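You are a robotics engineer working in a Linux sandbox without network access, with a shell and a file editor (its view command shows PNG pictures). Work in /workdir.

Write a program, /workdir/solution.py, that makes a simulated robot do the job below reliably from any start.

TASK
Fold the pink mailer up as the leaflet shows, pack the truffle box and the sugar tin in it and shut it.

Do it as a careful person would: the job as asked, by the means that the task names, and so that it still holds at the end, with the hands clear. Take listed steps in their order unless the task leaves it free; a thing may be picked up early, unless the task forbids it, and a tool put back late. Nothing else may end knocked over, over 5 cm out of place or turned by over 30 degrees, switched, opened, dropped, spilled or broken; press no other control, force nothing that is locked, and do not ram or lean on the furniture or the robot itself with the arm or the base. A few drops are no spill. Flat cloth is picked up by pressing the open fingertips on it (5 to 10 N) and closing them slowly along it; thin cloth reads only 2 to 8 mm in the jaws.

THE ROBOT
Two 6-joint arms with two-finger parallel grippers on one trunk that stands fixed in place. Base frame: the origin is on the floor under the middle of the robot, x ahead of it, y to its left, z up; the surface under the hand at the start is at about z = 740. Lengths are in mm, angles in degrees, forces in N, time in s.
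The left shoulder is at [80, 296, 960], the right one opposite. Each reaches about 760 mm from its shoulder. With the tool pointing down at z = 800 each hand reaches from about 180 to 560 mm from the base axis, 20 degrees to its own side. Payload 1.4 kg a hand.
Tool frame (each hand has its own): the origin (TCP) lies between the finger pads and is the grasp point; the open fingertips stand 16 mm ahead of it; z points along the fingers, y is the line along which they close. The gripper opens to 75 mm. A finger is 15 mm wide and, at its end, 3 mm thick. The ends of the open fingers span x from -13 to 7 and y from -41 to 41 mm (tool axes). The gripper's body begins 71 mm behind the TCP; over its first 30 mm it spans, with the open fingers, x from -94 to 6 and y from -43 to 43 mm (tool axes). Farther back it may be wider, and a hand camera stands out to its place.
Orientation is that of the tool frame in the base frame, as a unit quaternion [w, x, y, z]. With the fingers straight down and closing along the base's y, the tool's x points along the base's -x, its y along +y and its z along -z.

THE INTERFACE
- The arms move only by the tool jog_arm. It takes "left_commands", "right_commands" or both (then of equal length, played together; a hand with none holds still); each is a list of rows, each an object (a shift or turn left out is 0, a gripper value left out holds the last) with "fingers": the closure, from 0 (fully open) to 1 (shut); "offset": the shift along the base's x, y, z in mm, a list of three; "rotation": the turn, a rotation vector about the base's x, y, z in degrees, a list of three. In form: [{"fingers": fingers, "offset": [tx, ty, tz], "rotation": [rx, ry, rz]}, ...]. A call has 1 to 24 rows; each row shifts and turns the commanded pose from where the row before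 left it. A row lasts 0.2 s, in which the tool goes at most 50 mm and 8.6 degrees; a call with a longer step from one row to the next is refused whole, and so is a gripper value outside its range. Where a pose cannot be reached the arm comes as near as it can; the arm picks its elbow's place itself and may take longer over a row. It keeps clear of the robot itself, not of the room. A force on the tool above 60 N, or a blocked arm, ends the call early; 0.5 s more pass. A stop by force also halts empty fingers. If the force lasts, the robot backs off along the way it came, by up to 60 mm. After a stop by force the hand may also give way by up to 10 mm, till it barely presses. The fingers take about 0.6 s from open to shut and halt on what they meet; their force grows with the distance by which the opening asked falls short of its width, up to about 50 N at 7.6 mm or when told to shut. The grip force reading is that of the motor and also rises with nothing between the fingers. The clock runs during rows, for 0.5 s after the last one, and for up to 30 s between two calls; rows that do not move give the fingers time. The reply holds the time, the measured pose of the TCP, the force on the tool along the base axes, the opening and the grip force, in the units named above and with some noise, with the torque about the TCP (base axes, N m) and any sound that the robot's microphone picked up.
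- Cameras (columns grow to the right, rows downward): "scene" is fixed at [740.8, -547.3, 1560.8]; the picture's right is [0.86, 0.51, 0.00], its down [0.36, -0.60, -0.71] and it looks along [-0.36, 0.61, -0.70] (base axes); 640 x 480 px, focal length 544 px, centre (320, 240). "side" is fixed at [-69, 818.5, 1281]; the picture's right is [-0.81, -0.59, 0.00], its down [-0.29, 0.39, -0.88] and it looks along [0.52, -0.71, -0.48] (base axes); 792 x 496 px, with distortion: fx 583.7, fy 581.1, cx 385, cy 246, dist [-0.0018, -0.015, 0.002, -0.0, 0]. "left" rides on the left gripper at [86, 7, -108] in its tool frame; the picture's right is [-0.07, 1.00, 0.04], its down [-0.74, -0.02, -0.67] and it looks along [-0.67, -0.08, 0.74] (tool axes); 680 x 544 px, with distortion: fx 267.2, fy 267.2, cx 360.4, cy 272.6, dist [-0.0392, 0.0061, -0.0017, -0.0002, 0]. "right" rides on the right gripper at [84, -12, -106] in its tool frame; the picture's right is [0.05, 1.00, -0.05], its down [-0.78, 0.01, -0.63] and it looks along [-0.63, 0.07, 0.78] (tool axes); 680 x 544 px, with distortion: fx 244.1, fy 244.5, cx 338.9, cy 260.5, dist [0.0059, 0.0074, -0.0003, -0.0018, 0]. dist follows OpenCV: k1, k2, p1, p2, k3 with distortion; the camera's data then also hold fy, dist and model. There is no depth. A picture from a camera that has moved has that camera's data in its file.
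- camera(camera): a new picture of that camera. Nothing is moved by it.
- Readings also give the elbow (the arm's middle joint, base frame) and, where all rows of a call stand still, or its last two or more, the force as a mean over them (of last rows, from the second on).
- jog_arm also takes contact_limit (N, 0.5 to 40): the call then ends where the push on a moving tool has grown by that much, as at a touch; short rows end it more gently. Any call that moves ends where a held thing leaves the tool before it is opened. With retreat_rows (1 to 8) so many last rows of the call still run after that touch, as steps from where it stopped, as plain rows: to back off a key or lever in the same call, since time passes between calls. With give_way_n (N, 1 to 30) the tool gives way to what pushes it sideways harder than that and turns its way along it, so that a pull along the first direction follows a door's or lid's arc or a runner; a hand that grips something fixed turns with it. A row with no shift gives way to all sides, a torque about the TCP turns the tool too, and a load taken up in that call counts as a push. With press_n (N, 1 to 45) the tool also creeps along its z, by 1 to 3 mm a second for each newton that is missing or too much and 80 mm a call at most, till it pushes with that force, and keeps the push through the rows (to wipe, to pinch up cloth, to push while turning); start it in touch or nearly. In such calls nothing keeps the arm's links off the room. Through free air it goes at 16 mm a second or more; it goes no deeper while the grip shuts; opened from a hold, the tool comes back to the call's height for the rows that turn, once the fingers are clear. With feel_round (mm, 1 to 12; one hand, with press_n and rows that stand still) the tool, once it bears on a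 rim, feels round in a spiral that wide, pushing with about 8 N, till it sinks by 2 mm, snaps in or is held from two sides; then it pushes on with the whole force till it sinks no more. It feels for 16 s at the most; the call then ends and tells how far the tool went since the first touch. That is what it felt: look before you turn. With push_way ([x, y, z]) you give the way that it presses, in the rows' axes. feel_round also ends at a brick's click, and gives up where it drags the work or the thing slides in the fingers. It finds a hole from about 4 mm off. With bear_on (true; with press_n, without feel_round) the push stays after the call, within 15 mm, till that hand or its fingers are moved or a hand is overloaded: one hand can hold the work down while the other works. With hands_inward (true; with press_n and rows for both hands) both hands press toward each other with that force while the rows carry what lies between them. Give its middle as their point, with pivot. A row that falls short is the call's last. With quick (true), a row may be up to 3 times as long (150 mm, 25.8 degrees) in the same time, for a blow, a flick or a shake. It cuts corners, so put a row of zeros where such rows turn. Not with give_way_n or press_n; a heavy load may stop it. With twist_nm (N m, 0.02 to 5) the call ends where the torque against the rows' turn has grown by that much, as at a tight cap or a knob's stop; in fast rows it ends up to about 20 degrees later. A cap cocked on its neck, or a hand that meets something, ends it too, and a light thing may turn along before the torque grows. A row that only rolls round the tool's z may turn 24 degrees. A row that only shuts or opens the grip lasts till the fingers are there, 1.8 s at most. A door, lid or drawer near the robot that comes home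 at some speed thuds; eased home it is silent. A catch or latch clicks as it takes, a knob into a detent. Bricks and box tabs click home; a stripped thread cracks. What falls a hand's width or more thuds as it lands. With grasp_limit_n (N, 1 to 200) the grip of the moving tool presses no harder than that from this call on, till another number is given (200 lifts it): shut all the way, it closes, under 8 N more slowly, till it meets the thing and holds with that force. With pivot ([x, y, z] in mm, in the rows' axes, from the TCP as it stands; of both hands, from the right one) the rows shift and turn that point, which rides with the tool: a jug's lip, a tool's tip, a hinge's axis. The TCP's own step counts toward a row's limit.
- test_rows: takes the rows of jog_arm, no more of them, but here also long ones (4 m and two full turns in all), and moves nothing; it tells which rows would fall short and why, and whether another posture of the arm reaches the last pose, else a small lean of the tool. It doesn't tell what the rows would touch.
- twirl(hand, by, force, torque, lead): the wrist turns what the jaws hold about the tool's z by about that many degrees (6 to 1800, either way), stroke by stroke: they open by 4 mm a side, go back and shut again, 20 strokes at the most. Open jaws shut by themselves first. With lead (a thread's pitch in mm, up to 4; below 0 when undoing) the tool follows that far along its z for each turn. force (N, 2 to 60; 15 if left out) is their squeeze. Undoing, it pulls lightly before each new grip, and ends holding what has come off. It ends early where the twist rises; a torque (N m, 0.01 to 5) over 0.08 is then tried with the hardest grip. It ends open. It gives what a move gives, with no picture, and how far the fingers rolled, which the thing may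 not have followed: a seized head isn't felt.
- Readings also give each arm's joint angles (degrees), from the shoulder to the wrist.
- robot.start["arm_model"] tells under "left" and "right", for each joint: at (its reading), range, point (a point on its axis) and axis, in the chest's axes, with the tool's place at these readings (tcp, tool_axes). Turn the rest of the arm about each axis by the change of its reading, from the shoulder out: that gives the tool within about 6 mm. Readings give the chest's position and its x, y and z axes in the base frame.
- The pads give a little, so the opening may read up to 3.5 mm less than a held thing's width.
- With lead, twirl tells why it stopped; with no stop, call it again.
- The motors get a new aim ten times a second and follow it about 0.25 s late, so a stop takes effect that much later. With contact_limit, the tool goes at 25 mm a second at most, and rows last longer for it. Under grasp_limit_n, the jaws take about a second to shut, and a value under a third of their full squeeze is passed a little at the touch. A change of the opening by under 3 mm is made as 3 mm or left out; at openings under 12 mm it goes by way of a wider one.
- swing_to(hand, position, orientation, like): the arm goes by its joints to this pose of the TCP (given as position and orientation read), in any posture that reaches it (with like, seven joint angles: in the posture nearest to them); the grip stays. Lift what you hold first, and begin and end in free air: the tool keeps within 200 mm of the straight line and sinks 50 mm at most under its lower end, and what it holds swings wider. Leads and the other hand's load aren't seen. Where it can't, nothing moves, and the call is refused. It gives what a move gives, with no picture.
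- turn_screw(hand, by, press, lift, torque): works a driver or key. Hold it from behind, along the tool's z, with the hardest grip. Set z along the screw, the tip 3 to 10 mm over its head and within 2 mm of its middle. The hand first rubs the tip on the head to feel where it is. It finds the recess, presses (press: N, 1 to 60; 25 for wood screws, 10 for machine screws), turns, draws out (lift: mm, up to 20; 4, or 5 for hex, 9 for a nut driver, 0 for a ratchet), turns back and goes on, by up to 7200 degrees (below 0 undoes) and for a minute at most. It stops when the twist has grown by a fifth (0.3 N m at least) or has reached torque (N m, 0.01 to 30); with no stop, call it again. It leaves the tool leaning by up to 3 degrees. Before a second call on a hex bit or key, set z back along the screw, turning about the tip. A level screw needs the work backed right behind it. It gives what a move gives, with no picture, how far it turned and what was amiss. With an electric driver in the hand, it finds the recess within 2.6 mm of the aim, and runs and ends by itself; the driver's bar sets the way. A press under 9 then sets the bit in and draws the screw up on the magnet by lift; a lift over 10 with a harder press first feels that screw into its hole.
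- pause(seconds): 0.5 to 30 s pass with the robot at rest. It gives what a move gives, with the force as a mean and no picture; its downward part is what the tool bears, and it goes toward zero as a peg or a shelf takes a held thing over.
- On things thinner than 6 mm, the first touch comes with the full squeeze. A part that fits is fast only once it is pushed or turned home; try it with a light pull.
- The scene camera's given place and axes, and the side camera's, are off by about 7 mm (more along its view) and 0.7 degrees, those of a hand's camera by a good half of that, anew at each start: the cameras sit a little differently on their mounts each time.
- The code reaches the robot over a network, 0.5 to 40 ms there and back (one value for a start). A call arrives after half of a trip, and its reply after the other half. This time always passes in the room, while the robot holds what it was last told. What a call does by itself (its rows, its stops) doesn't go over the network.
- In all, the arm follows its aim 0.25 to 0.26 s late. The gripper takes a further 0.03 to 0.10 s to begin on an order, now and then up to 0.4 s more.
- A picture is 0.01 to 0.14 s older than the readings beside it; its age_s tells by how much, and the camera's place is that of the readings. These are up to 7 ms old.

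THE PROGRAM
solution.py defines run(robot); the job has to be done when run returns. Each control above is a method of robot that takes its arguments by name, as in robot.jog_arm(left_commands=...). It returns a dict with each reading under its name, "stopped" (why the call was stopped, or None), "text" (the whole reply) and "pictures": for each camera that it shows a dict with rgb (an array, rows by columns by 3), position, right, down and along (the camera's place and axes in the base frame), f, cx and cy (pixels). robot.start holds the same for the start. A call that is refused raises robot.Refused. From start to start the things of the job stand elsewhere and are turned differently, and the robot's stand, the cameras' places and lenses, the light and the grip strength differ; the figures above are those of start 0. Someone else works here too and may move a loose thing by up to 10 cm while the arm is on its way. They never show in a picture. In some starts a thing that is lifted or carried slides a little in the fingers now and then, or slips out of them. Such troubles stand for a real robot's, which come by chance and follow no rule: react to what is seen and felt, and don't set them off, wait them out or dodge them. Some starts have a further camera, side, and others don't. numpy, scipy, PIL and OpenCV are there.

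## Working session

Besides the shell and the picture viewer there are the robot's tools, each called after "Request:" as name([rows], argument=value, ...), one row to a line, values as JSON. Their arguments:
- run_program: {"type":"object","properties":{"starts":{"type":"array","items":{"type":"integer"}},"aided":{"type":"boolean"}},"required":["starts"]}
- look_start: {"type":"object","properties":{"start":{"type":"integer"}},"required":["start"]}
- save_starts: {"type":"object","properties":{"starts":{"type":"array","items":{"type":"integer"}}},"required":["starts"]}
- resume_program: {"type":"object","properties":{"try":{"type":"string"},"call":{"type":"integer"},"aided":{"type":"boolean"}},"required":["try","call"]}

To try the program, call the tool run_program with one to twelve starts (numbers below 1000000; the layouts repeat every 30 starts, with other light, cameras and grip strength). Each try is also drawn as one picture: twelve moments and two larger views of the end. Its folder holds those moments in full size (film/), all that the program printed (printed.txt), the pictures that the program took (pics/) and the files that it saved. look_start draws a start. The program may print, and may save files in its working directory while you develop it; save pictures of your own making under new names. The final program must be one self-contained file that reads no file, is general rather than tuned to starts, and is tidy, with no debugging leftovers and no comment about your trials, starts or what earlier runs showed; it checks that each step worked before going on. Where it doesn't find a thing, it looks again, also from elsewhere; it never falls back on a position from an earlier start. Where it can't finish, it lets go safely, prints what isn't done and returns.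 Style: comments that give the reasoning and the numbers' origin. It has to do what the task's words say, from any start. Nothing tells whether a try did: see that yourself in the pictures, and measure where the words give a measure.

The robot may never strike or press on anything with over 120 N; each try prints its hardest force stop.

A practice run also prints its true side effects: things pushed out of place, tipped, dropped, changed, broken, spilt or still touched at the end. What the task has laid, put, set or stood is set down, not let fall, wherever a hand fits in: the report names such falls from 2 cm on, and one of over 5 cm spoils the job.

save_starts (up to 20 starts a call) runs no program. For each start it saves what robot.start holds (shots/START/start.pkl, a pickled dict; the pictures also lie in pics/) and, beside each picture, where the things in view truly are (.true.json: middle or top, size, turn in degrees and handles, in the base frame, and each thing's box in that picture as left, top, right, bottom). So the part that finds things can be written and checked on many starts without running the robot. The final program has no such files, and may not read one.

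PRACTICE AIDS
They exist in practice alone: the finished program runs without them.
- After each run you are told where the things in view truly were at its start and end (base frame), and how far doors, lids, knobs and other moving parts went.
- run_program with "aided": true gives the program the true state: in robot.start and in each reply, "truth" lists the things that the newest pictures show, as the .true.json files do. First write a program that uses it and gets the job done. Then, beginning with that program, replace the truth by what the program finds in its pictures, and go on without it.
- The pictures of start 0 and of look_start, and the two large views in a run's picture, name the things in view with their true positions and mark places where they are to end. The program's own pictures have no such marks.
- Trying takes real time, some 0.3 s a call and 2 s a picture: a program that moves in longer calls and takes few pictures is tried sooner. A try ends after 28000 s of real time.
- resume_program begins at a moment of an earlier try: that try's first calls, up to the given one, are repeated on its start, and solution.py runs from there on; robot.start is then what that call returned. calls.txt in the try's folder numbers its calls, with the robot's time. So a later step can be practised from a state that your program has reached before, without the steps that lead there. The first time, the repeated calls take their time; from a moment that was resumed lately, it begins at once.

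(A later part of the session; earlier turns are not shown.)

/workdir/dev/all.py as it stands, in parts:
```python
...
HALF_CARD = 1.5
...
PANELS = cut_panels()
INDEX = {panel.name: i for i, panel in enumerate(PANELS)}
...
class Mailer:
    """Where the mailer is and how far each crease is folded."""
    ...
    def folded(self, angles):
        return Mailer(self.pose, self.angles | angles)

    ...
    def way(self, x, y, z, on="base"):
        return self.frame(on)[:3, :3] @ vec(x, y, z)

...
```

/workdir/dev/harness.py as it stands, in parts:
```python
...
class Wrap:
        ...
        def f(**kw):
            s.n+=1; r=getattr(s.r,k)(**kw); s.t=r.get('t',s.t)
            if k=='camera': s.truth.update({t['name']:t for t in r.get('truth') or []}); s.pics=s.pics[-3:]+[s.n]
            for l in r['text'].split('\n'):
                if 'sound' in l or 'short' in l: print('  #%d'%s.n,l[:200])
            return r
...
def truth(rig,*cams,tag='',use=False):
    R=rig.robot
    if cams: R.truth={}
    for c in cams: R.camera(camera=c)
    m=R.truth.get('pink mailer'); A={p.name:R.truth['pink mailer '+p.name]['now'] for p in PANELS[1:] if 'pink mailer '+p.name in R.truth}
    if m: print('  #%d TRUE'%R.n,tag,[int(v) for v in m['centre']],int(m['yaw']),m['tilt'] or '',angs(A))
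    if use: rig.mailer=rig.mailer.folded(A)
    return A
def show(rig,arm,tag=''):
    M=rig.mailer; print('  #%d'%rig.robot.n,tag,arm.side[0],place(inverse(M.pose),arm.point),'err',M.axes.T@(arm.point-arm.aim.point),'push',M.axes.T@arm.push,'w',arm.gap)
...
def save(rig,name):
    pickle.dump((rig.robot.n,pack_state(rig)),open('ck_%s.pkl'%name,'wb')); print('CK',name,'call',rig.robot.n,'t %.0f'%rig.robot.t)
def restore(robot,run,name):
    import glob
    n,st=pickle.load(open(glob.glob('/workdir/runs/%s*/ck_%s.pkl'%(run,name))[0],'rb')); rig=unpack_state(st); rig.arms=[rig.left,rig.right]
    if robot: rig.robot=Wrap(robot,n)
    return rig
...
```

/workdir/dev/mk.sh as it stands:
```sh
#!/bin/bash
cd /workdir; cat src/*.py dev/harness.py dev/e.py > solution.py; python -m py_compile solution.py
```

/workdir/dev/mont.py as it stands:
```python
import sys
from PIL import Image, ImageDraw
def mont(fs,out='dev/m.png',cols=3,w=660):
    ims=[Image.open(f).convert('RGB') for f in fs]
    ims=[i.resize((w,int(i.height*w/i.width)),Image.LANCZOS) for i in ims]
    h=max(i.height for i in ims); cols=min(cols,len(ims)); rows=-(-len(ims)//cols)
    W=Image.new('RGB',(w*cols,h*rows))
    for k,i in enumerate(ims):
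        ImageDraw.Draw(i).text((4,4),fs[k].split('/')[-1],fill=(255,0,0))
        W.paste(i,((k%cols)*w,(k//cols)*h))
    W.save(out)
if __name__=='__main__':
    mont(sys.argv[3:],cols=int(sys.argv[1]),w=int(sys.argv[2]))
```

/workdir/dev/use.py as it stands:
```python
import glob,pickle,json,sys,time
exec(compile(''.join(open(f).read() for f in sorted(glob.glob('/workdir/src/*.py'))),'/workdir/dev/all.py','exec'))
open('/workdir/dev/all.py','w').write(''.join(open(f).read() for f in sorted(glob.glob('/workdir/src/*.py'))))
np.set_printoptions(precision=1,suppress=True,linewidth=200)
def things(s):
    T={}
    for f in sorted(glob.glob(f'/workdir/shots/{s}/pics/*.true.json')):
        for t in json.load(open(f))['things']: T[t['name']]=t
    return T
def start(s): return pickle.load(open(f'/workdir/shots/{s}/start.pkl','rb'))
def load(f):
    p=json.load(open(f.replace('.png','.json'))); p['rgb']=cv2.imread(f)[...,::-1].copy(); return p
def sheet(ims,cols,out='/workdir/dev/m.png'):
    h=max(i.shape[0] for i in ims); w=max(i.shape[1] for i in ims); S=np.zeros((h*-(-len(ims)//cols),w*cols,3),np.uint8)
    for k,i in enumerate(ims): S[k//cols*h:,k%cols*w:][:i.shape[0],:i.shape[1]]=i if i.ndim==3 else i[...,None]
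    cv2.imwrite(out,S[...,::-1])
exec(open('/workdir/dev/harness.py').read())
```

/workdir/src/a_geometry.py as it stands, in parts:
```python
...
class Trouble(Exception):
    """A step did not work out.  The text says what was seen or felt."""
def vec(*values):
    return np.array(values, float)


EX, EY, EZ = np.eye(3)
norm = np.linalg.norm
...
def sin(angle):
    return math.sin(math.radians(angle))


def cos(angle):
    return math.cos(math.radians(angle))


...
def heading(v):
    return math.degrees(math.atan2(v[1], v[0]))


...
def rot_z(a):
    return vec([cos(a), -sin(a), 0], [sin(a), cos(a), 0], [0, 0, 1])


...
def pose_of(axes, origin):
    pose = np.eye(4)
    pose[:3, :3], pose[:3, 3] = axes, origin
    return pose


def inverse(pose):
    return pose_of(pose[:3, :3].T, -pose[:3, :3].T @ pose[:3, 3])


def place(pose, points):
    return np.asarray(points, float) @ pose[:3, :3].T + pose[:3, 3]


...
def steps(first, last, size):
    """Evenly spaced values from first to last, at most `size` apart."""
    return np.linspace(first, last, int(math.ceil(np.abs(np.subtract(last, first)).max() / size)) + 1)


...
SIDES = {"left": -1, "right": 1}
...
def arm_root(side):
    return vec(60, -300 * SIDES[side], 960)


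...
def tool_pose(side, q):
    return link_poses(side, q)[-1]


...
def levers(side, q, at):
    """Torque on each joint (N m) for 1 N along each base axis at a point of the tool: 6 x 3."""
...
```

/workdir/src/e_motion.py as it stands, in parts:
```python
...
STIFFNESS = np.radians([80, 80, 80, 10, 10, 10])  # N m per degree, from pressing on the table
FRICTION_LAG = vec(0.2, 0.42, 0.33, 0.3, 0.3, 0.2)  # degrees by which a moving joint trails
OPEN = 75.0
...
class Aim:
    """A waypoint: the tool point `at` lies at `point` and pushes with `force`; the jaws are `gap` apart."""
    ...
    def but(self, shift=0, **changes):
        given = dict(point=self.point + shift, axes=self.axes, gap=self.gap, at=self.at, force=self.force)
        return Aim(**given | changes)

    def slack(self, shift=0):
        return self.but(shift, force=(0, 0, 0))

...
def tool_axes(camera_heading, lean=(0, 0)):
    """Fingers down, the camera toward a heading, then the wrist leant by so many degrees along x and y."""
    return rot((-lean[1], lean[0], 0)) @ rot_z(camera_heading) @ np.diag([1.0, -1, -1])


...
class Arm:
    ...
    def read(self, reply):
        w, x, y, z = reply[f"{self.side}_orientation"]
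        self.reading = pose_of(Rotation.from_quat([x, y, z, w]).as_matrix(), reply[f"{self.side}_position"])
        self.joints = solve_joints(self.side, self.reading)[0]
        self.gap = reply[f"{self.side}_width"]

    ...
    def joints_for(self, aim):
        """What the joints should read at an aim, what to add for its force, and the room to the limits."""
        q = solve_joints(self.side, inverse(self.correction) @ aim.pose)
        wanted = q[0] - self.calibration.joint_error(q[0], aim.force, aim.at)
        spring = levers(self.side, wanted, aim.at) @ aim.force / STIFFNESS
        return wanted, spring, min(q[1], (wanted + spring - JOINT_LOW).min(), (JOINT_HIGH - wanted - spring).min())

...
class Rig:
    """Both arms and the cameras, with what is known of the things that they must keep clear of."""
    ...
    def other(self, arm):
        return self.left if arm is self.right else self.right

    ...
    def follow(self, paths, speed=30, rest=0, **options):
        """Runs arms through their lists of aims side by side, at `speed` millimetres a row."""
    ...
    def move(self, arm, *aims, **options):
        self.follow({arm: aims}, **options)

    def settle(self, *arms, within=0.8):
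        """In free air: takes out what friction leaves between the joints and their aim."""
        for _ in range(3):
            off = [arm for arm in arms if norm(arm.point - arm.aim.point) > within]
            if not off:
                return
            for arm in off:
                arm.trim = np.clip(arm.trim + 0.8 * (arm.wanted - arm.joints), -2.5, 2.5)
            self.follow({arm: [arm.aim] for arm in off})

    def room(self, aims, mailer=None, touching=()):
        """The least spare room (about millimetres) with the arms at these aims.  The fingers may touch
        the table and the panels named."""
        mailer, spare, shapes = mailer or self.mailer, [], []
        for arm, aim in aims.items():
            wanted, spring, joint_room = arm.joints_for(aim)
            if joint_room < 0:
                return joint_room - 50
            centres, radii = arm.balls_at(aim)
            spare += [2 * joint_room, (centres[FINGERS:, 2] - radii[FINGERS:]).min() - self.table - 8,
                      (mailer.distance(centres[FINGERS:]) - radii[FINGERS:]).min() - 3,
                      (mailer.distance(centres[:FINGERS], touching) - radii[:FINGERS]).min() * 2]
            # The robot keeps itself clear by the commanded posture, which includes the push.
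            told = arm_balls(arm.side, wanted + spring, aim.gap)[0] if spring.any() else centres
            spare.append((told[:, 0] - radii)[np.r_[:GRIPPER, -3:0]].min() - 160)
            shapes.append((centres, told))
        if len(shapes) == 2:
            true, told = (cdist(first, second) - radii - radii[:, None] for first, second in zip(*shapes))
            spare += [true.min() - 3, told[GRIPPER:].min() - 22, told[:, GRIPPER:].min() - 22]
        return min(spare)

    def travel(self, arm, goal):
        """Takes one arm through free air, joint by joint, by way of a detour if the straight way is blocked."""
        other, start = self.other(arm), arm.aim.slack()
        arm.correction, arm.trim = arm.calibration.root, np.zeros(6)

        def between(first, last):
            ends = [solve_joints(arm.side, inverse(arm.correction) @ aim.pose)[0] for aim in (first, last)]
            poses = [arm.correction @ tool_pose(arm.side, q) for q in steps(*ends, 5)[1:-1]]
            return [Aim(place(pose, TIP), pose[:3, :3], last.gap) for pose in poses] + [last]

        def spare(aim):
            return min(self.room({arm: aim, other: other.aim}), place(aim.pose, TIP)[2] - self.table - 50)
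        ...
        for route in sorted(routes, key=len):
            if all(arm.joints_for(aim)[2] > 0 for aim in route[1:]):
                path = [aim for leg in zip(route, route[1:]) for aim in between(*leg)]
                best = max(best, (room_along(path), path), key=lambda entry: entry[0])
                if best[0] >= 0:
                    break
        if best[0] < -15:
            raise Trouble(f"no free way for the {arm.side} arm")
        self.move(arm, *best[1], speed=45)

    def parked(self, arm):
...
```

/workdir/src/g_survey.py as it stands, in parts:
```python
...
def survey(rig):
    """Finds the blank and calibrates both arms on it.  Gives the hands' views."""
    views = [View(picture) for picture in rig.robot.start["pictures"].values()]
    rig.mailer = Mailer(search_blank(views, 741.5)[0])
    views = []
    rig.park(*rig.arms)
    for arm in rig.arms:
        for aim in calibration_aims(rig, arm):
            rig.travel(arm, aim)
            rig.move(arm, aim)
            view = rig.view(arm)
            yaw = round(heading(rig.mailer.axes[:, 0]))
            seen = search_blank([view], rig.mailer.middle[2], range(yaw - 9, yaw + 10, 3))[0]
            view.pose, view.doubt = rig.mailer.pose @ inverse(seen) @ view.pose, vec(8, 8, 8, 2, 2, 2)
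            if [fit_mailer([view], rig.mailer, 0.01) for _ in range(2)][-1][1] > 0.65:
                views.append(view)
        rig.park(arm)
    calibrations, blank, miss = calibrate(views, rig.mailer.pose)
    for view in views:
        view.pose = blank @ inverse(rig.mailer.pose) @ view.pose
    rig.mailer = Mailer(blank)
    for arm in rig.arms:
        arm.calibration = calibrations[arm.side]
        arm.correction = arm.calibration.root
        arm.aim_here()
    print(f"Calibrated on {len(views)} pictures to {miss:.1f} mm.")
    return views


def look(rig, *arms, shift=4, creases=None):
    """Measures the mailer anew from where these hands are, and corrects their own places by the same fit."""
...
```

```bash
cd /workdir; python - <<'E'
import numpy as np,glob
np.set_printoptions(precision=2,suppress=True,linewidth=200)
L=np.load(sorted(glob.glob('runs/*/log.npy'))[-1])
for a in (0,1):
    l=L[:,a]; c=l[:,3:9]; q=l[:,9:15]; e=c-q; d=np.diff(c,axis=0,prepend=c[:1])
    print('second wait change',np.abs(q[1:60:2]-q[0:60:2]).mean(0))
    for sp in (3,8,25):
        o=[]
        for j in range(6):
            k=(l[:,1]==sp)&(l[:,0]<30); p=e[k&(d[:,j]>1),j]; n=e[k&(d[:,j]<-1),j]; o.append('%.2f/%.2f(%.2f)'%(p.mean(),n.mean(),np.r_[p-p.mean(),n-n.mean()].std()))
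        print(sp,*o)
    print('pos err rms',l[:60,15:].std(0),l[:60,15:].mean(0))
for i in range(59,80): print(l[i,2],c[i,:4]-c[59,:4],q[i,:4]-c[59,:4])
E
```

```text
second wait change [0.03 0.04 0.04 0.04 0.03 0.03]
3 0.08/-0.28(0.06) 0.47/-0.07(0.11) -0.09/-0.57(0.09) 0.44/-0.36(0.08) 0.57/nan(0.00) 0.15/-0.35(0.06)
8 0.01/-0.20(0.08) 0.57/-0.19(0.13) 0.05/-0.71(0.15) 0.29/-0.33(0.13) 0.35/nan(0.00) 0.09/-0.24(0.12)
25 0.04/-0.31(0.04) 0.50/-0.10(0.24) -0.07/-0.47(0.18) 0.29/-0.31(0.07) nan/-0.11(0.00) 0.16/-0.33(0.02)
pos err rms [1.26 0.74 1.92] [-1.43  0.56 -0.12]
second wait change [0.03 0.03 0.04 0.04 0.03 0.03]
3 -0.00/-0.35(0.05) 0.60/0.10(0.09) -0.13/-0.55(0.05) 0.35/-0.29(0.08) 0.50/nan(0.00) -0.06/-0.48(0.02)
8 -0.02/-0.38(0.14) 0.72/-0.02(0.16) 0.04/-0.60(0.14) 0.37/-0.34(0.06) 0.40/-0.07(0.07) -0.02/-0.48(0.10)
25 0.01/-0.31(0.09) 0.69/0.01(0.16) -0.01/-0.59(0.15) 0.33/-0.23(0.11) 0.48/-0.07(0.00) 0.06/-0.44(0.11)
pos err rms [1.09 0.74 1.66] [-1.81 -0.02 -0.14]
1.0 [0. 0. 0. 0.] [ 0.29 -0.88  0.8  -0.34]
0.05 [ 0.21  0.15  0.09 -0.29] [ 0.47 -0.56  0.69 -0.45]
0.1 [ 0.43  0.3   0.17 -0.58] [ 0.58 -0.42  0.68 -0.4 ]
0.15 [ 0.64  0.45  0.25 -0.86] [ 0.64 -0.41  0.77 -0.67]
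0.2 [ 0.85  0.61  0.33 -1.15] [ 0.93 -0.15  0.74 -0.85]
0.3 [ 1.27  0.93  0.48 -1.71] [ 1.37  0.08  0.67 -1.24]
0.4 [ 1.69  1.25  0.62 -2.28] [ 1.82  0.49  0.85 -1.98]
0.5 [ 2.11  1.58  0.75 -2.84] [ 2.26  0.85  0.92 -2.41]
1.0 [ 4.16  3.34  1.27 -5.58] [ 4.32  2.54  1.62 -5.37]
1.0 [ 4.16  3.34  1.27 -5.58] [ 4.32  2.51  1.64 -5.35]
1.0 [ 4.16  3.34  1.27 -5.58] [ 4.32  2.51  1.64 -5.35]
0.05 [ 4.17  3.19  1.1  -5.27] [ 4.31  2.54  1.57 -5.25]
0.1 [ 4.18  3.04  0.94 -4.95] [ 4.4   2.58  1.51 -5.21]
0.15 [ 4.19  2.89  0.78 -4.64] [ 4.36  2.58  1.5  -5.1 ]
0.2 [ 4.2   2.74  0.61 -4.33] [ 4.34  2.42  1.67 -4.99]
0.3 [ 4.22  2.45  0.27 -3.71] [ 4.3   2.38  1.07 -4.34]
0.4 [ 4.24  2.16 -0.07 -3.08] [ 4.31  2.08  0.77 -3.64]
0.5 [ 4.25  1.88 -0.42 -2.46] [ 4.29  1.67  0.41 -2.98]
1.0 [ 4.34  0.59 -2.27  0.66] [ 4.36  0.55 -1.65  0.19]
1.0 [ 4.34  0.59 -2.27  0.66] [ 4.36  0.55 -1.67  0.21]
1.0 [ 4.34  0.59 -2.27  0.66] [ 4.36  0.55 -1.67  0.21]<stdin>:10: RuntimeWarning: Mean of empty slice.
numpy/_core/_methods.py:144: RuntimeWarning: invalid value encountered in scalar divide
  ret = ret.dtype.type(ret / rcount)
```

```bash
cd /workdir; python - <<'E'
import re
s=open('src/e_motion.py').read()
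s=s.replace("vec(0.2, 0.42, 0.33, 0.3, 0.3, 0.2)","vec(0.16, 0.32, 0.26, 0.3, 0.24, 0.2)")
s=s[:s.index("    def settle(")]+s[s.index("    def room("):]
s=s.replace("arm.correction, arm.trim = arm.calibration.root, np.zeros(6)","arm.correction = arm.calibration.root")
s=s.replace("""        self.move(arm, *best[1], speed=45)
""","""        *path, before, goal = start, *best[1]
        self.move(arm, *[*path, before][1:], *(before.toward(goal, share) for share in (0.6, 0.9, 1)), speed=45)
        # What is left of the miss in free air is the error in the robot's own weight compensation.
        arm.trim = arm.trim + 0.3 * (arm.wanted - arm.joints)
""")
open('src/e_motion.py','w').write(s)
s=open('src/g_survey.py').read()
s=s.replace("            rig.move(arm, aim)\n","")
open('src/g_survey.py','w').write(s)
E
cat > src/i_flaps.py <<'E'
# ------------------------------------------------------------------------------------------------
# Lifting and creasing flaps.  The card keeps only a good half of any bend, so a flap that is to
# stand upright by itself has to be folded nearly flat first.
# ------------------------------------------------------------------------------------------------

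CREASE_STIFFNESS = 0.021  # N mm per degree, for each millimetre of crease
SCOOP_FORCE = 5.5  # Pushing on a cut edge with this gives friction enough to lift it.
HOLD_FORCE = 16.0


def crease_torque(name, angle):
    """About what it takes (N mm) to bend a crease this far for the first time."""
    corners = PANELS[INDEX[name]].corners
    return CREASE_STIFFNESS * norm(corners[1] - corners[0]) * min(angle, 0.45 * angle + 4)


def choose(options, room_of, enough=8):
    """The first of the options that leaves enough room, or else the one that leaves most."""
    best = (-np.inf, None)
    for option in options:
        least = np.inf
        for room in room_of(option):
            least = min(least, room)
            if least <= best[0]:
                break
        best = max(best, (least, option), key=lambda entry: entry[0])
        if best[0] >= enough:
            break
    if best[0] < -4:
        raise Trouble("the hands find no room")
    return best[1]


def trailing_tip(axes, gap, behind):
    """The lowest point of the inner face of the finger that lies toward `behind`."""
    return vec(2 - np.clip(40 * axes[2, 0], -4.5, 4.5), math.copysign(gap / 2, axes[:, 1] @ behind), 16)


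def holds(rig, arm, spots):
    """Ways for a hand to press the card down with both fingertips at one of these spots."""
    for x, y in spots:
        point = rig.mailer.point(x, y, HALF_CARD)
        for lean, turn in itertools.product((15, 30, 42), (0, 25, -25, 50, -50, 75, -75)):
            toward = heading(arm_root(arm.side) - point) + turn
            yield Aim(point, tool_axes(toward, lean * vec(cos(toward), sin(toward))), 50, (6.5, 0, 16), -HOLD_FORCE * EZ)


def fold_path(mailer, name, across, axes, last, gap=45):
    """The inner face of a finger pushes on the flap's edge and lifts it by friction, slides 15 mm down
    its outer face as it comes upright, and folds it over.  Gives the aims and the flap's angles."""
    panel = PANELS[INDEX[name]]
    outward = -panel.outward[0]
    length = np.ptp(panel.corners @ outward)
    root = outward * (panel.corners[0] @ outward) + np.abs(panel.axis) * across - HALF_CARD * EZ
    at = trailing_tip(axes, gap, mailer.way(*outward))
    first = max(mailer.angles[name], 0)
    aims, angles = [], np.r_[np.arange(first, 70, 5), steps(max(first, 70), last, 8)]
    for angle in angles:
        frame = mailer.folded({name: angle}).frame(name)
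        along = frame[:3, :3] @ outward
        depth = np.clip(max(length * sin(first), (angle - 25) / 3), 0, 15)
        lean = SCOOP_FORCE * np.clip((70 - angle) / 35, 0, 1) * (1 if first < 10 else 0.6)
        aims.append(Aim(place(frame, root + length * outward) + depth * (axes[:, 2] if angle < 80 else -along), axes,
                        gap, at, frame[:3, 2] * crease_torque(name, angle) / (length - depth) - lean * along))
    return aims, angles


def fold_over(rig, arm, name, last, acrosses, spots):
    """Folds a flap whose crease lies on the table to the angle `last`, while the other hand holds the blank."""
    holder, panel = rig.other(arm), PANELS[INDEX[name]]
    outward = -panel.outward[0]
    homeward = panel.axis * np.sign(rig.mailer.way(*panel.axis) @ (arm_root(arm.side) - rig.mailer.middle))

    def path_for(across, pitch):
        axes = rig.mailer.axes @ tool_axes(heading(homeward), 10 * outward + pitch * homeward)
        return fold_path(rig.mailer, name, across, axes, last)

    def options():
        for pitch, across in itertools.product((0, 12, 24, 36), acrosses):
            aims, angles = path_for(across, pitch)
            if min(arm.joints_for(aim)[2] for aim in aims[::3]) > 3:
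                stages = [(aims[i], rig.mailer.folded({name: angles[i]})) for i in (-1, 0, len(aims) // 2)]
                yield from ((across, pitch, stages, hold) for hold in holds(rig, holder, spots))

    across, pitch, stages, hold = choose(options(), lambda option: (
        rig.room({arm: aim, holder: option[3]}, mailer, INDEX) for aim, mailer in option[2]))
    print('fold', name, across, pitch, place(inverse(rig.mailer.pose), hold.point), rig.mailer.axes.T @ hold.axes[:, 2] * 10)
    before = rig.mailer
    rig.travel(holder, hold.slack(20 * EZ))
    rig.travel(arm, stages[1][0].slack(rig.mailer.way(*outward) * 8 + 30 * EZ))
    look(rig, arm, holder)
    hold = hold.but(point=place(rig.mailer.pose @ inverse(before.pose), hold.point))
    aims = path_for(across, pitch)[0]
    behind = rig.mailer.way(*outward)
    aims = [aims[0].slack(8 * behind + 4 * EZ), aims[0].but(7 * behind, force=-0.8 * EZ),
            aims[0].but(force=-0.8 * EZ - 1.5 * behind), aims[0].but(force=aims[0].force - 0.8 * EZ), *aims]
    rig.follow({arm: aims[:1], holder: [hold.slack(), hold]}, speed=12)
    rig.follow({arm: aims, holder: [hold.but(force=hold.force - aim.force * vec(1, 1, 0)) for aim in aims]}, speed=7)
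    show(rig, arm); show(rig, holder); truth(rig, arm.side, 'scene')
    rest = [aim.slack() for aim in aims[:-11:-2]]
    rig.follow({arm: [*rest, rest[-1].but(40 * EZ)], holder: [hold]}, speed=20)
    rig.move(holder, hold.slack(), hold.slack(40 * EZ), speed=20)
    look(rig, arm, holder, creases={name: 5})


E
cat > dev/e.py <<'E'
CHEAT=True
def run(robot):
    rig=Rig(Wrap(robot)); V=survey(rig); save(rig,'cal')
    fold_over(rig,rig.right,'front wall',160,(30,45,60),[(-20,50),(-40,50),(-60,50)]); save(rig,'fw')
    fold_over(rig,rig.right,'right back ear',160,(85,),[(-50,85),(-70,85)]); save(rig,'rbe')
    fold_over(rig,rig.left,'left back ear',160,(85,),[(50,85),(40,60),(60,30)]); save(rig,'lbe')
E
dev/mk.sh
cat > dev/fake.py <<'E'
"kinematic stand-in for the robot, to try planning offline"
from use import *
import use
class Fake:
    def __init__(s,rig): s.rig=rig; s.n=0; s.t=0; s.truth={}; s.rows=0
    def jog_arm(s,**kw):
        s.n+=1; s.rows+=max(len(v) for k,v in kw.items() if 'commands' in k); r={'stopped':None,'text':''}
        for a in s.rig.arms:
            T=tool_pose(a.side,a.wanted); q=Rotation.from_matrix(T[:3,:3]).as_quat(); r[a.side+'_orientation']=[q[3],*q[:3]]; r[a.side+'_position']=T[:3,3]; r[a.side+'_width']=max(a.told_gap,2)
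        return r
def fake(x=385,y=0,yaw=-90,angles={}):
    st={'pictures':{}}
    for h,sg in SIDES.items(): st.update({h+'_orientation':[0,0,1,0],h+'_position':[330,-340*sg,956],h+'_width':75})
    class R: start=st
    rig=Rig(R); rig.robot=Fake(rig); rig.mailer=Mailer(pose_of(rot_z(yaw),(x,y,741.5)),angles); return rig
use.look=lambda *a,**k:1; use.show=use.truth=lambda *a,**k:None
E
cat > dev/t.py <<'E'
from fake import *
rig=fake(382,38,-85); t=time.time()
fold_over(rig,rig.right,'front wall',160,(30,45,60),[(-20,50),(-40,50),(-60,50)]); rig.mailer=rig.mailer.folded({'front wall':90}); print(time.time()-t)
fold_over(rig,rig.right,'right back ear',160,(85,),[(-50,85),(-70,85)]); rig.mailer=rig.mailer.folded({'right back ear':90}); print(time.time()-t)
fold_over(rig,rig.left,'left back ear',160,(85,),[(50,85),(40,60),(60,30)]); print(time.time()-t,rig.robot.n,rig.robot.rows)
E
cd dev; python t.py
```

```text
fold front wall 60 12 [-60.   50.    1.5] [ 6.4 -2.1 -7.4]
0.6358392238616943
fold right back ear 85 12 [-50.   85.    1.5] [ 6.6  0.9 -7.4]
0.7801568508148193
fold left back ear 85 0 [60.  30.   1.5] [-4.2  2.6 -8.7]
1.3115110397338867 21 257
```

Request:
run_program(starts=[21], aided=true)

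```text
start 21: the program ran to its end; ended at 154 s after 82 calls; force stops 0; side effects: none; picture: runs/022_start21/film.png
truly, at the start (base frame, mm): pink mailer middle [382.0, 38.0, 747.0], turned -86.0 degrees; truffle box middle [544.0, 301.0, 755.0], turned 23.0 degrees; pink mailer inside top [386.0, 38.0, 748.0], turned -86.0 degrees; sugar tin middle [346.0, -356.0, 754.0], turned 160.0 degrees; pink mailer right front ear middle [300.0, -85.0, 747.0], turned to -0.0 degrees (shut 90.0, open 0.0); pink mailer right wall top middle [394.0, -126.0, 746.0], turned to 0.0 degrees (shut 90.0, open 0.0); pink mailer right outer wall middle [392.0, -89.0, 747.0], turned to -0.0 degrees (shut 90.0, open 0.0); pink mailer right inner wall middle [397.0, -162.0, 746.0], turned to 0.0 degrees (shut 90.0, open 0.0); copper post middle [259.0, 445.0, 776.0], turned 49.0 degrees; copper post middle [250.0, 502.0, 776.0], turned -23.0 degrees; copper post middle [292.0, 380.0, 776.0], turned -50.0 degrees; pink mailer front wall middle [290.0, 30.0, 747.0], turned to 0.0 degrees (shut 90.0, open 0.0); copper post middle [254.0, 605.0, 776.0], turned -49.0 degrees; pink mailer right back ear middle [482.0, -71.0, 747.0], turned to -0.0 degrees (shut 90.0, open 0.0); pink mailer back wall middle [474.0, 45.0, 747.0], turned to 0.0 degrees (shut 90.0, open 0.0); napkin holder middle [477.0, 493.0, 760.0], turned -79.0 degrees
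truly, at the end (base frame, mm): pink mailer middle [382.0, 38.0, 746.0], turned -85.0 degrees; truffle box middle [544.0, 301.0, 755.0], turned 23.0 degrees; pink mailer inside top [386.0, 38.0, 748.0], turned -85.0 degrees; sugar tin middle [346.0, -356.0, 754.0], turned 160.0 degrees; pink mailer right back ear middle [480.0, -47.0, 773.0], turned to 85.5 degrees (shut 90.0, open 0.0); pink mailer left back ear middle [466.0, 136.0, 773.0], turned to 86.2 degrees (shut 90.0, open 0.0); pink mailer back wall middle [474.0, 45.0, 746.0], turned to -0.0 degrees (shut 90.0, open 0.0); pink mailer right outer wall middle [392.0, -89.0, 747.0], turned to 0.0 degrees (shut 90.0, open 0.0); pink mailer left outer wall middle [372.0, 164.0, 747.0], turned to 0.0 degrees (shut 90.0, open 0.0); pink mailer left lid wing middle [557.0, 159.0, 747.0], turned to 0.0 degrees (shut 90.0, open 0.0); pink mailer lid middle [565.0, 52.0, 747.0], turned to 0.0 degrees (shut 90.0, open 0.0); pink mailer right wall top middle [395.0, -126.0, 747.0], turned to -0.0 degrees (shut 90.0, open 0.0); pink mailer right lid wing middle [574.0, -55.0, 747.0], turned to 0.0 degrees (shut 90.0, open 0.0); pink mailer left wall top middle [369.0, 201.0, 747.0], turned to -0.0 degrees (shut 90.0, open 0.0); pink mailer front wall middle [290.0, 30.0, 747.0], turned to 0.1 degrees (shut 90.0, open 0.0); pink mailer right front ear middle [300.0, -86.0, 747.0], turned to 0.0 degrees (shut 90.0, open 0.0)
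truly, parts that move: pink mailer right front ear turns from 90 (shut) to 0 (open) degrees: -0 at the start, -0 to -0 on the way, 0 at the end; pink mailer right wall top turns from 90 (shut) to 0 (open) degrees: 0 at the start, 0 to 0 on the way, -0 at the end; pink mailer right outer wall turns from 90 (shut) to 0 (open) degrees: -0 at the start, -0 to -0 on the way, 0 at the end; pink mailer right inner wall turns from 90 (shut) to 0 (open) degrees: 0 at the start, 0 to 0 on the way, -0 at the end; pink mailer front wall turns from 90 (shut) to 0 (open) degrees: 0 at the start, 0 to 0.1 on the way, 0.1 at the end; pink mailer right back ear turns from 90 (shut) to 0 (open) degrees: -0 at the start, -0 to 166.6 on the way, 85.5 at the end; pink mailer back wall turns from 90 (shut) to 0 (open) degrees: 0 at the start, 0 to 0 on the way, -0 at the end; pink mailer left inner wall turns from 90 (shut) to 0 (open) degrees: -0 at the start, -0 to -0 on the way, -0 at the end
Calibrated on 18 pictures to 1.4 mm.
CK cal call 43 t 85
fold front wall 60 12 [-60.   50.    1.5] [ 6.4 -2.1 -7.4]
  #47 look rl 0.92 [381.1  39.3] -84.9  corr [ 0.1 -1.4 -0.5] [0.  1.6 0.7]
  #47 TRUE  [382, 38, 747] -86  
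  #50  r [63.6 -4.2 11.9] err [ 3.6  6.9 -7.1] push [ 0.1 -0.2 -0.5] w 45.0
  #50  l [-58.1  52.    2.3] err [1.9 2.  0.8] push [ -0.3  -1.8 -15.4] w 49.8
  #52 TRUE  [382, 37, 746] -85  
  #56 look rl 0.96 [381.6  39.2] -84.8  corr [-0.4 -1.5 -0.4] [0.6 1.4 0.1]
  #56 TRUE  [382, 37, 747] -85  
CK fw call 56 t 111
fold right back ear 85 12 [-50.   85.    1.5] [ 6.6  0.9 -7.4]
  #60 look rl 0.93 [382.1  38.5] -84.7  corr [-1.1 -1.   0.1] [ 1.   1.2 -0.1]
  #60 TRUE  [382, 37, 747] -85  
  #63  r [46.6 84.3 14.4] err [-5.4 -0.7 -1.1] push [ 0.  -0.  -1.7] w 45.0
  #63  l [-48.8  88.1   2.7] err [1.2 3.1 1.2] push [  0.7  -0.1 -15.8] w 49.9
  #65 TRUE  [382, 37, 747] -85  rbe=167
  #69 look rl 0.94 [382.3  38.8] -84.6 rbe=85 corr [-1.4 -0.7 -0.3] [ 1.1  0.7 -0.4]
  #69 TRUE  [382, 37, 747] -85  rbe=86
CK rbe call 69 t 131
fold left back ear 85 0 [40.  60.   1.5] [-3.6  5.6 -7.4]
  #73 look lr 0.90 [382.4  39.1] -84.7  corr [0.1 0.6 1.1] [-0.2 -0.7 -0.3]
  #73 TRUE  [382, 37, 747] -85  rbe=86
  #76  l [-47.7  85.3  14.3] err [ 4.3  0.3 -1.1] push [ 0.  -0.  -1.4] w 45.0
  #76  r [38.3 62.7  6.5] err [-1.7  2.7  5. ] push [ -1.2   0.3 -17.3] w 50.0
  #78 TRUE  [382, 37, 746] -85  lbe=167 rbe=86
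  #82 look lr 0.90 [382.4  40. ] -84.7 lbe=89 corr [-0.5  0.   0.7] [ 0.7  0.1 -0.2]
  #82 TRUE  [382, 38, 746] -85  lbe=86 rbe=86
CK lbe call 82 t 154
```

```bash
cd /workdir; python dev/mont.py 3 600 runs/022_start21/pics/046_right.png runs/022_start21/pics/052_scene.png runs/022_start21/pics/078_scene.png; sed -n 44,56p runs/022_start21/calls.txt
```

```text
44 92.4 s jog_arm
45 96.0 s jog_arm
46 96.0 s camera
47 96.0 s camera
48 98.5 s jog_arm
49 104.0 s jog_arm
50 106.8 s jog_arm
51 106.8 s camera
52 106.8 s camera
53 109.0 s jog_arm
54 110.7 s jog_arm
55 110.8 s camera
56 110.8 s cameraTraceback (most recent call last):
  File "/workdir/dev/mont.py", line 13, in <module>
    mont(sys.argv[3:],cols=int(sys.argv[1]),w=int(sys.argv[2]))
    ~~~~^^^^^^^^^^^^^^^^^^^^^^^^^^^^^^^^^^^^^^^^^^^^^^^^^^^^^^^
  File "/workdir/dev/mont.py", line 4, in mont
    ims=[Image.open(f).convert('RGB') for f in fs]
         ~~~~~~~~~~^^^
    fp = builtins.open(filename, "rb")
FileNotFoundError: [Errno 2] No such file or directory: 'runs/022_start21/pics/052_scene.png'
```

View /workdir/dev/m.png

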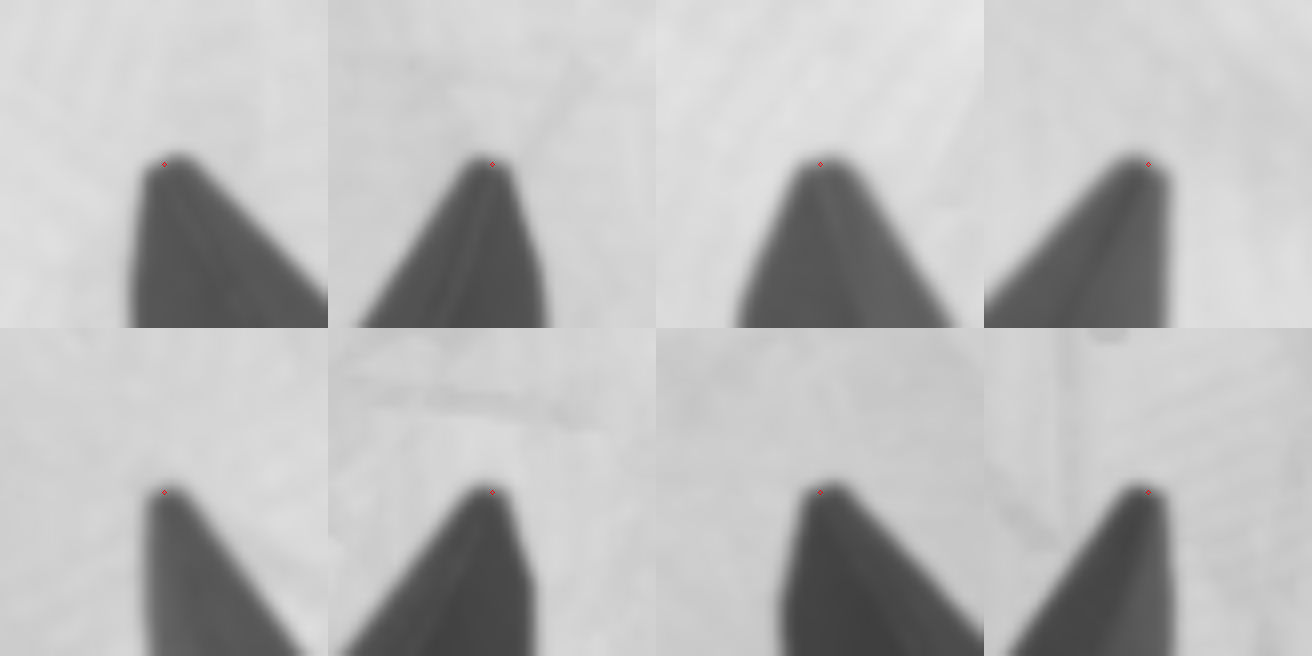

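```bash
cd /workdir; ls runs/022_start21/pics/*.png | xargs -n1 basename | tail -22 | tr '\n' ' '; grep -n camera runs/022_start21/calls.txt | cut -d: -f1 | tr '\n' ' '; cat > dev/e.py <<'E'
CHEAT=True
def run(robot):
    rig=restore(robot,'022','cal'); arm,holder=rig.right,rig.left; name='front wall'; M=rig.mailer
    axes=M.axes@tool_axes(0,(12,-10)); hold=[h for h in holds(rig,holder,[(-60,50)])][16]
    aims=fold_path(M,name,60,axes,160)[0]; behind=M.way(0,-1,0)
    rig.travel(holder,hold.slack(20*EZ)); rig.travel(arm,aims[0].slack(8*behind+30*EZ)); look(rig,arm,holder)
    aims=fold_path(rig.mailer,name,60,axes,160)[0]
    aims = [aims[0].slack(8 * behind + 4 * EZ), aims[0].but(7 * behind, force=-0.8 * EZ), aims[0].but(force=-0.8 * EZ - 1.5 * behind), aims[0].but(force=aims[0].force - 0.8 * EZ), *aims]
    rig.follow({arm: aims[:1], holder: [hold.slack(), hold]}, speed=12)
    for aim in aims[:6]:
        rig.follow({arm: [aim], holder: [hold.but(force=hold.force - aim.force * vec(1, 1, 0))]}, speed=7); show(rig,arm); look(rig,arm); show(rig,arm)
    print(arm.joints, np.linalg.inv(np.radians(1000)*(lambda L:L.T/STIFFNESS@L)(levers(arm.side,arm.joints,arm.aim.at)@M.axes))*10)
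E
dev/mk.sh
```

```text
046_right.png 048_right.png 051_right.png 053_right.png 060_right.png 061_left.png 067_right.png 068_scene.png 071_right.png 072_left.png 076_right.png 077_left.png 083_right.png 084_scene.png 087_right.png 088_left.png 092_left.png 093_right.png 099_left.png 100_scene.png 103_left.png 104_right.png 4 6 8 10 12 14 17 19 21 24 26 28 30 33 35 37 39 41 46 47 51 52 55 56 59 60 64 65 68 69 72 73 77 78 81 82 
```

Request:
resume_program(try="022_start21", call=43)

```text
start 21: the program ran to its end; ended at 101 s after 17 calls; force stops 0; side effects: gift is still touched; gift front is still touched; gift back is still touched; picture: runs/023_start21/film.png
truly, at the start (base frame, mm): pink mailer middle [382.0, 38.0, 747.0], turned -86.0 degrees; truffle box middle [544.0, 301.0, 755.0], turned 23.0 degrees; pink mailer inside top [386.0, 38.0, 748.0], turned -86.0 degrees; sugar tin middle [346.0, -356.0, 754.0], turned 160.0 degrees; pink mailer right front ear middle [300.0, -85.0, 747.0], turned to -0.0 degrees (shut 90.0, open 0.0); pink mailer right wall top middle [394.0, -126.0, 746.0], turned to 0.0 degrees (shut 90.0, open 0.0); pink mailer right outer wall middle [392.0, -89.0, 747.0], turned to -0.0 degrees (shut 90.0, open 0.0); pink mailer right inner wall middle [397.0, -162.0, 746.0], turned to 0.0 degrees (shut 90.0, open 0.0); copper post middle [259.0, 445.0, 776.0], turned 49.0 degrees; copper post middle [250.0, 502.0, 776.0], turned -23.0 degrees; copper post middle [292.0, 380.0, 776.0], turned -50.0 degrees; pink mailer front wall middle [290.0, 30.0, 747.0], turned to 0.0 degrees (shut 90.0, open 0.0); copper post middle [254.0, 605.0, 776.0], turned -49.0 degrees; pink mailer right back ear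 middle [482.0, -71.0, 747.0], turned to -0.0 degrees (shut 90.0, open 0.0); pink mailer back wall middle [474.0, 45.0, 747.0], turned to 0.0 degrees (shut 90.0, open 0.0); napkin holder middle [477.0, 493.0, 760.0], turned -79.0 degrees
truly, at the end (base frame, mm): pink mailer middle [382.0, 38.0, 746.0], turned -85.0 degrees; truffle box middle [544.0, 301.0, 755.0], turned 23.0 degrees; pink mailer inside top [386.0, 38.0, 748.0], turned -85.0 degrees; sugar tin middle [346.0, -356.0, 754.0], turned 160.0 degrees; pink mailer front wall middle [290.0, 30.0, 747.0], turned to 0.2 degrees (shut 90.0, open 0.0); pink mailer right front ear middle [300.0, -86.0, 747.0], turned to 0.0 degrees (shut 90.0, open 0.0); pink mailer left back ear middle [464.0, 161.0, 747.0], turned to 0.0 degrees (shut 90.0, open 0.0); pink mailer back wall middle [474.0, 45.0, 746.0], turned to -0.0 degrees (shut 90.0, open 0.0); pink mailer left outer wall middle [372.0, 164.0, 747.0], turned to 0.0 degrees (shut 90.0, open 0.0); pink mailer left wall top middle [369.0, 201.0, 747.0], turned to -0.0 degrees (shut 90.0, open 0.0); pink mailer right outer wall middle [392.0, -89.0, 747.0], turned to 0.0 degrees (shut 90.0, open 0.0); pink mailer left lid wing middle [557.0, 159.0, 746.0], turned to 0.0 degrees (shut 90.0, open 0.0); pink mailer left inner wall middle [366.0, 237.0, 747.0], turned to -0.0 degrees (shut 90.0, open 0.0); pink mailer left front ear middle [282.0, 146.0, 747.0], turned to 0.0 degrees (shut 90.0, open 0.0); pink mailer lid middle [565.0, 52.0, 746.0], turned to 0.0 degrees (shut 90.0, open 0.0); pink mailer right wall top middle [395.0, -126.0, 747.0], turned to -0.0 degrees (shut 90.0, open 0.0)
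truly, parts that move: pink mailer right front ear turns from 90 (shut) to 0 (open) degrees: -0 at the start, -0 to -0 on the way, 0 at the end; pink mailer right wall top turns from 90 (shut) to 0 (open) degrees: 0 at the start, 0 to 0 on the way, -0 at the end; pink mailer right outer wall turns from 90 (shut) to 0 (open) degrees: -0 at the start, -0 to -0 on the way, 0 at the end; pink mailer right inner wall turns from 90 (shut) to 0 (open) degrees: 0 at the start, 0 to 0 on the way, 0 at the end; pink mailer front wall turns from 90 (shut) to 0 (open) degrees: 0 at the start, 0 to 0.2 on the way, 0.2 at the end; pink mailer right back ear turns from 90 (shut) to 0 (open) degrees: -0 at the start, -0 to -0 on the way, -0 at the end; pink mailer back wall turns from 90 (shut) to 0 (open) degrees: 0 at the start, 0 to 0 on the way, -0 at the end; pink mailer left inner wall turns from 90 (shut) to 0 (open) degrees: -0 at the start, -0 to -0 on the way, -0 at the end
  #47 look rl 0.93 [380.6  39.6] -84.9  corr [-0.2 -1.4 -0.6] [0.5 1.4 0.1]
  #49  r [  60.6 -134.5    2.1] err [ 0.6 -1.  -0.4] push [-0.   0.2  0.1] w 45.0
  #50 look r 0.93 [381.   39.3] -85.0  corr [-0.3 -1.3 -0.7]
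  #50  r [  60.4 -134.8    2. ] err [ 0.6 -1.1 -0.5] push [-0.   0.2  0.1] w 45.0
  #51  r [  61.2 -134.     0.4] err [ 1.4 -1.3  1.9] push [-0.3  0.5 -2.9] w 45.0
  #52 look r 0.93 [382.1  38. ] -85.2  corr [-0.3 -1.1 -0.6]
  #52  r [  60.2 -134.9    0.5] err [ 1.2 -1.3  2. ] push [-0.3  0.5 -2.9] w 45.0
  #53  r [  60.7 -131.9    0.6] err [ 1.8 -5.4  2.1] push [-0.7  2.7 -4.8] w 45.4
  #54 look r 0.92 [383.9  37.5] -85.3  corr [-0.2 -1.  -0.4]
  #54  r [  60.2 -133.4    0.7] err [ 1.7 -5.3  2.2] push [-0.7  2.7 -4.8] w 45.4
  #55  r [  59.1 -128.5    0.9] err [ 0.5 -0.3  2.4] push [-1.   5.7 -5.4] w 45.4
  #56 look r 0.92 [380.1  36.8] -85.1  corr [ 1.2 -0.7  0.8]
  #56  r [  58.1 -123.4    2. ] err [0.3 1.2 3.5] push [-1.   5.7 -5.4] w 45.4
  #57  r [  58.  -124.2    0.9] err [0.3 0.3 2.4] push [ -2.7   5.9 -11. ] w 45.4
  #58 look r 0.90 [378.7  36.8] -85.1  corr [ 4.  -0.2  2.1]
  #58  r [  57.9 -120.     2.3] err [0.  3.1 3.8] push [ -2.7   5.9 -11. ] w 45.4
  #59  r [  57.  -121.6    1.3] err [-0.9  1.4 -3. ] push [ -5.7   6.1 -23.5] w 44.8
  #60 look r 0.68 [376.6  36.1] -85.6  corr [12.3  2.2  5.5]
  #60  r [  56.2 -110.4    5.7] err [-2.2  9.9  1.4] push [ -5.8   6.1 -23.5] w 44.8
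[ 60.3  28.1 125.9   7.9  -9.2 -33. ] [[ 1.4  0.1  1.2]
 [ 0.1  2.6 -2.7]
 [ 1.2 -2.7  9.3]]
```

```bash
cd /workdir; python - <<'E'
import glob,cv2,numpy as np
F=sorted(glob.glob('runs/023_start21/pics/*right.png'))[-6:]
ims=[cv2.resize(cv2.imread(f)[150:330,200:500],None,fx=2,fy=2,interpolation=cv2.INTER_CUBIC) for f in F]
cv2.imwrite('dev/m.png',np.vstack([np.hstack(ims[:3]),np.hstack(ims[3:])]))
E
```

```text
(no output)
```

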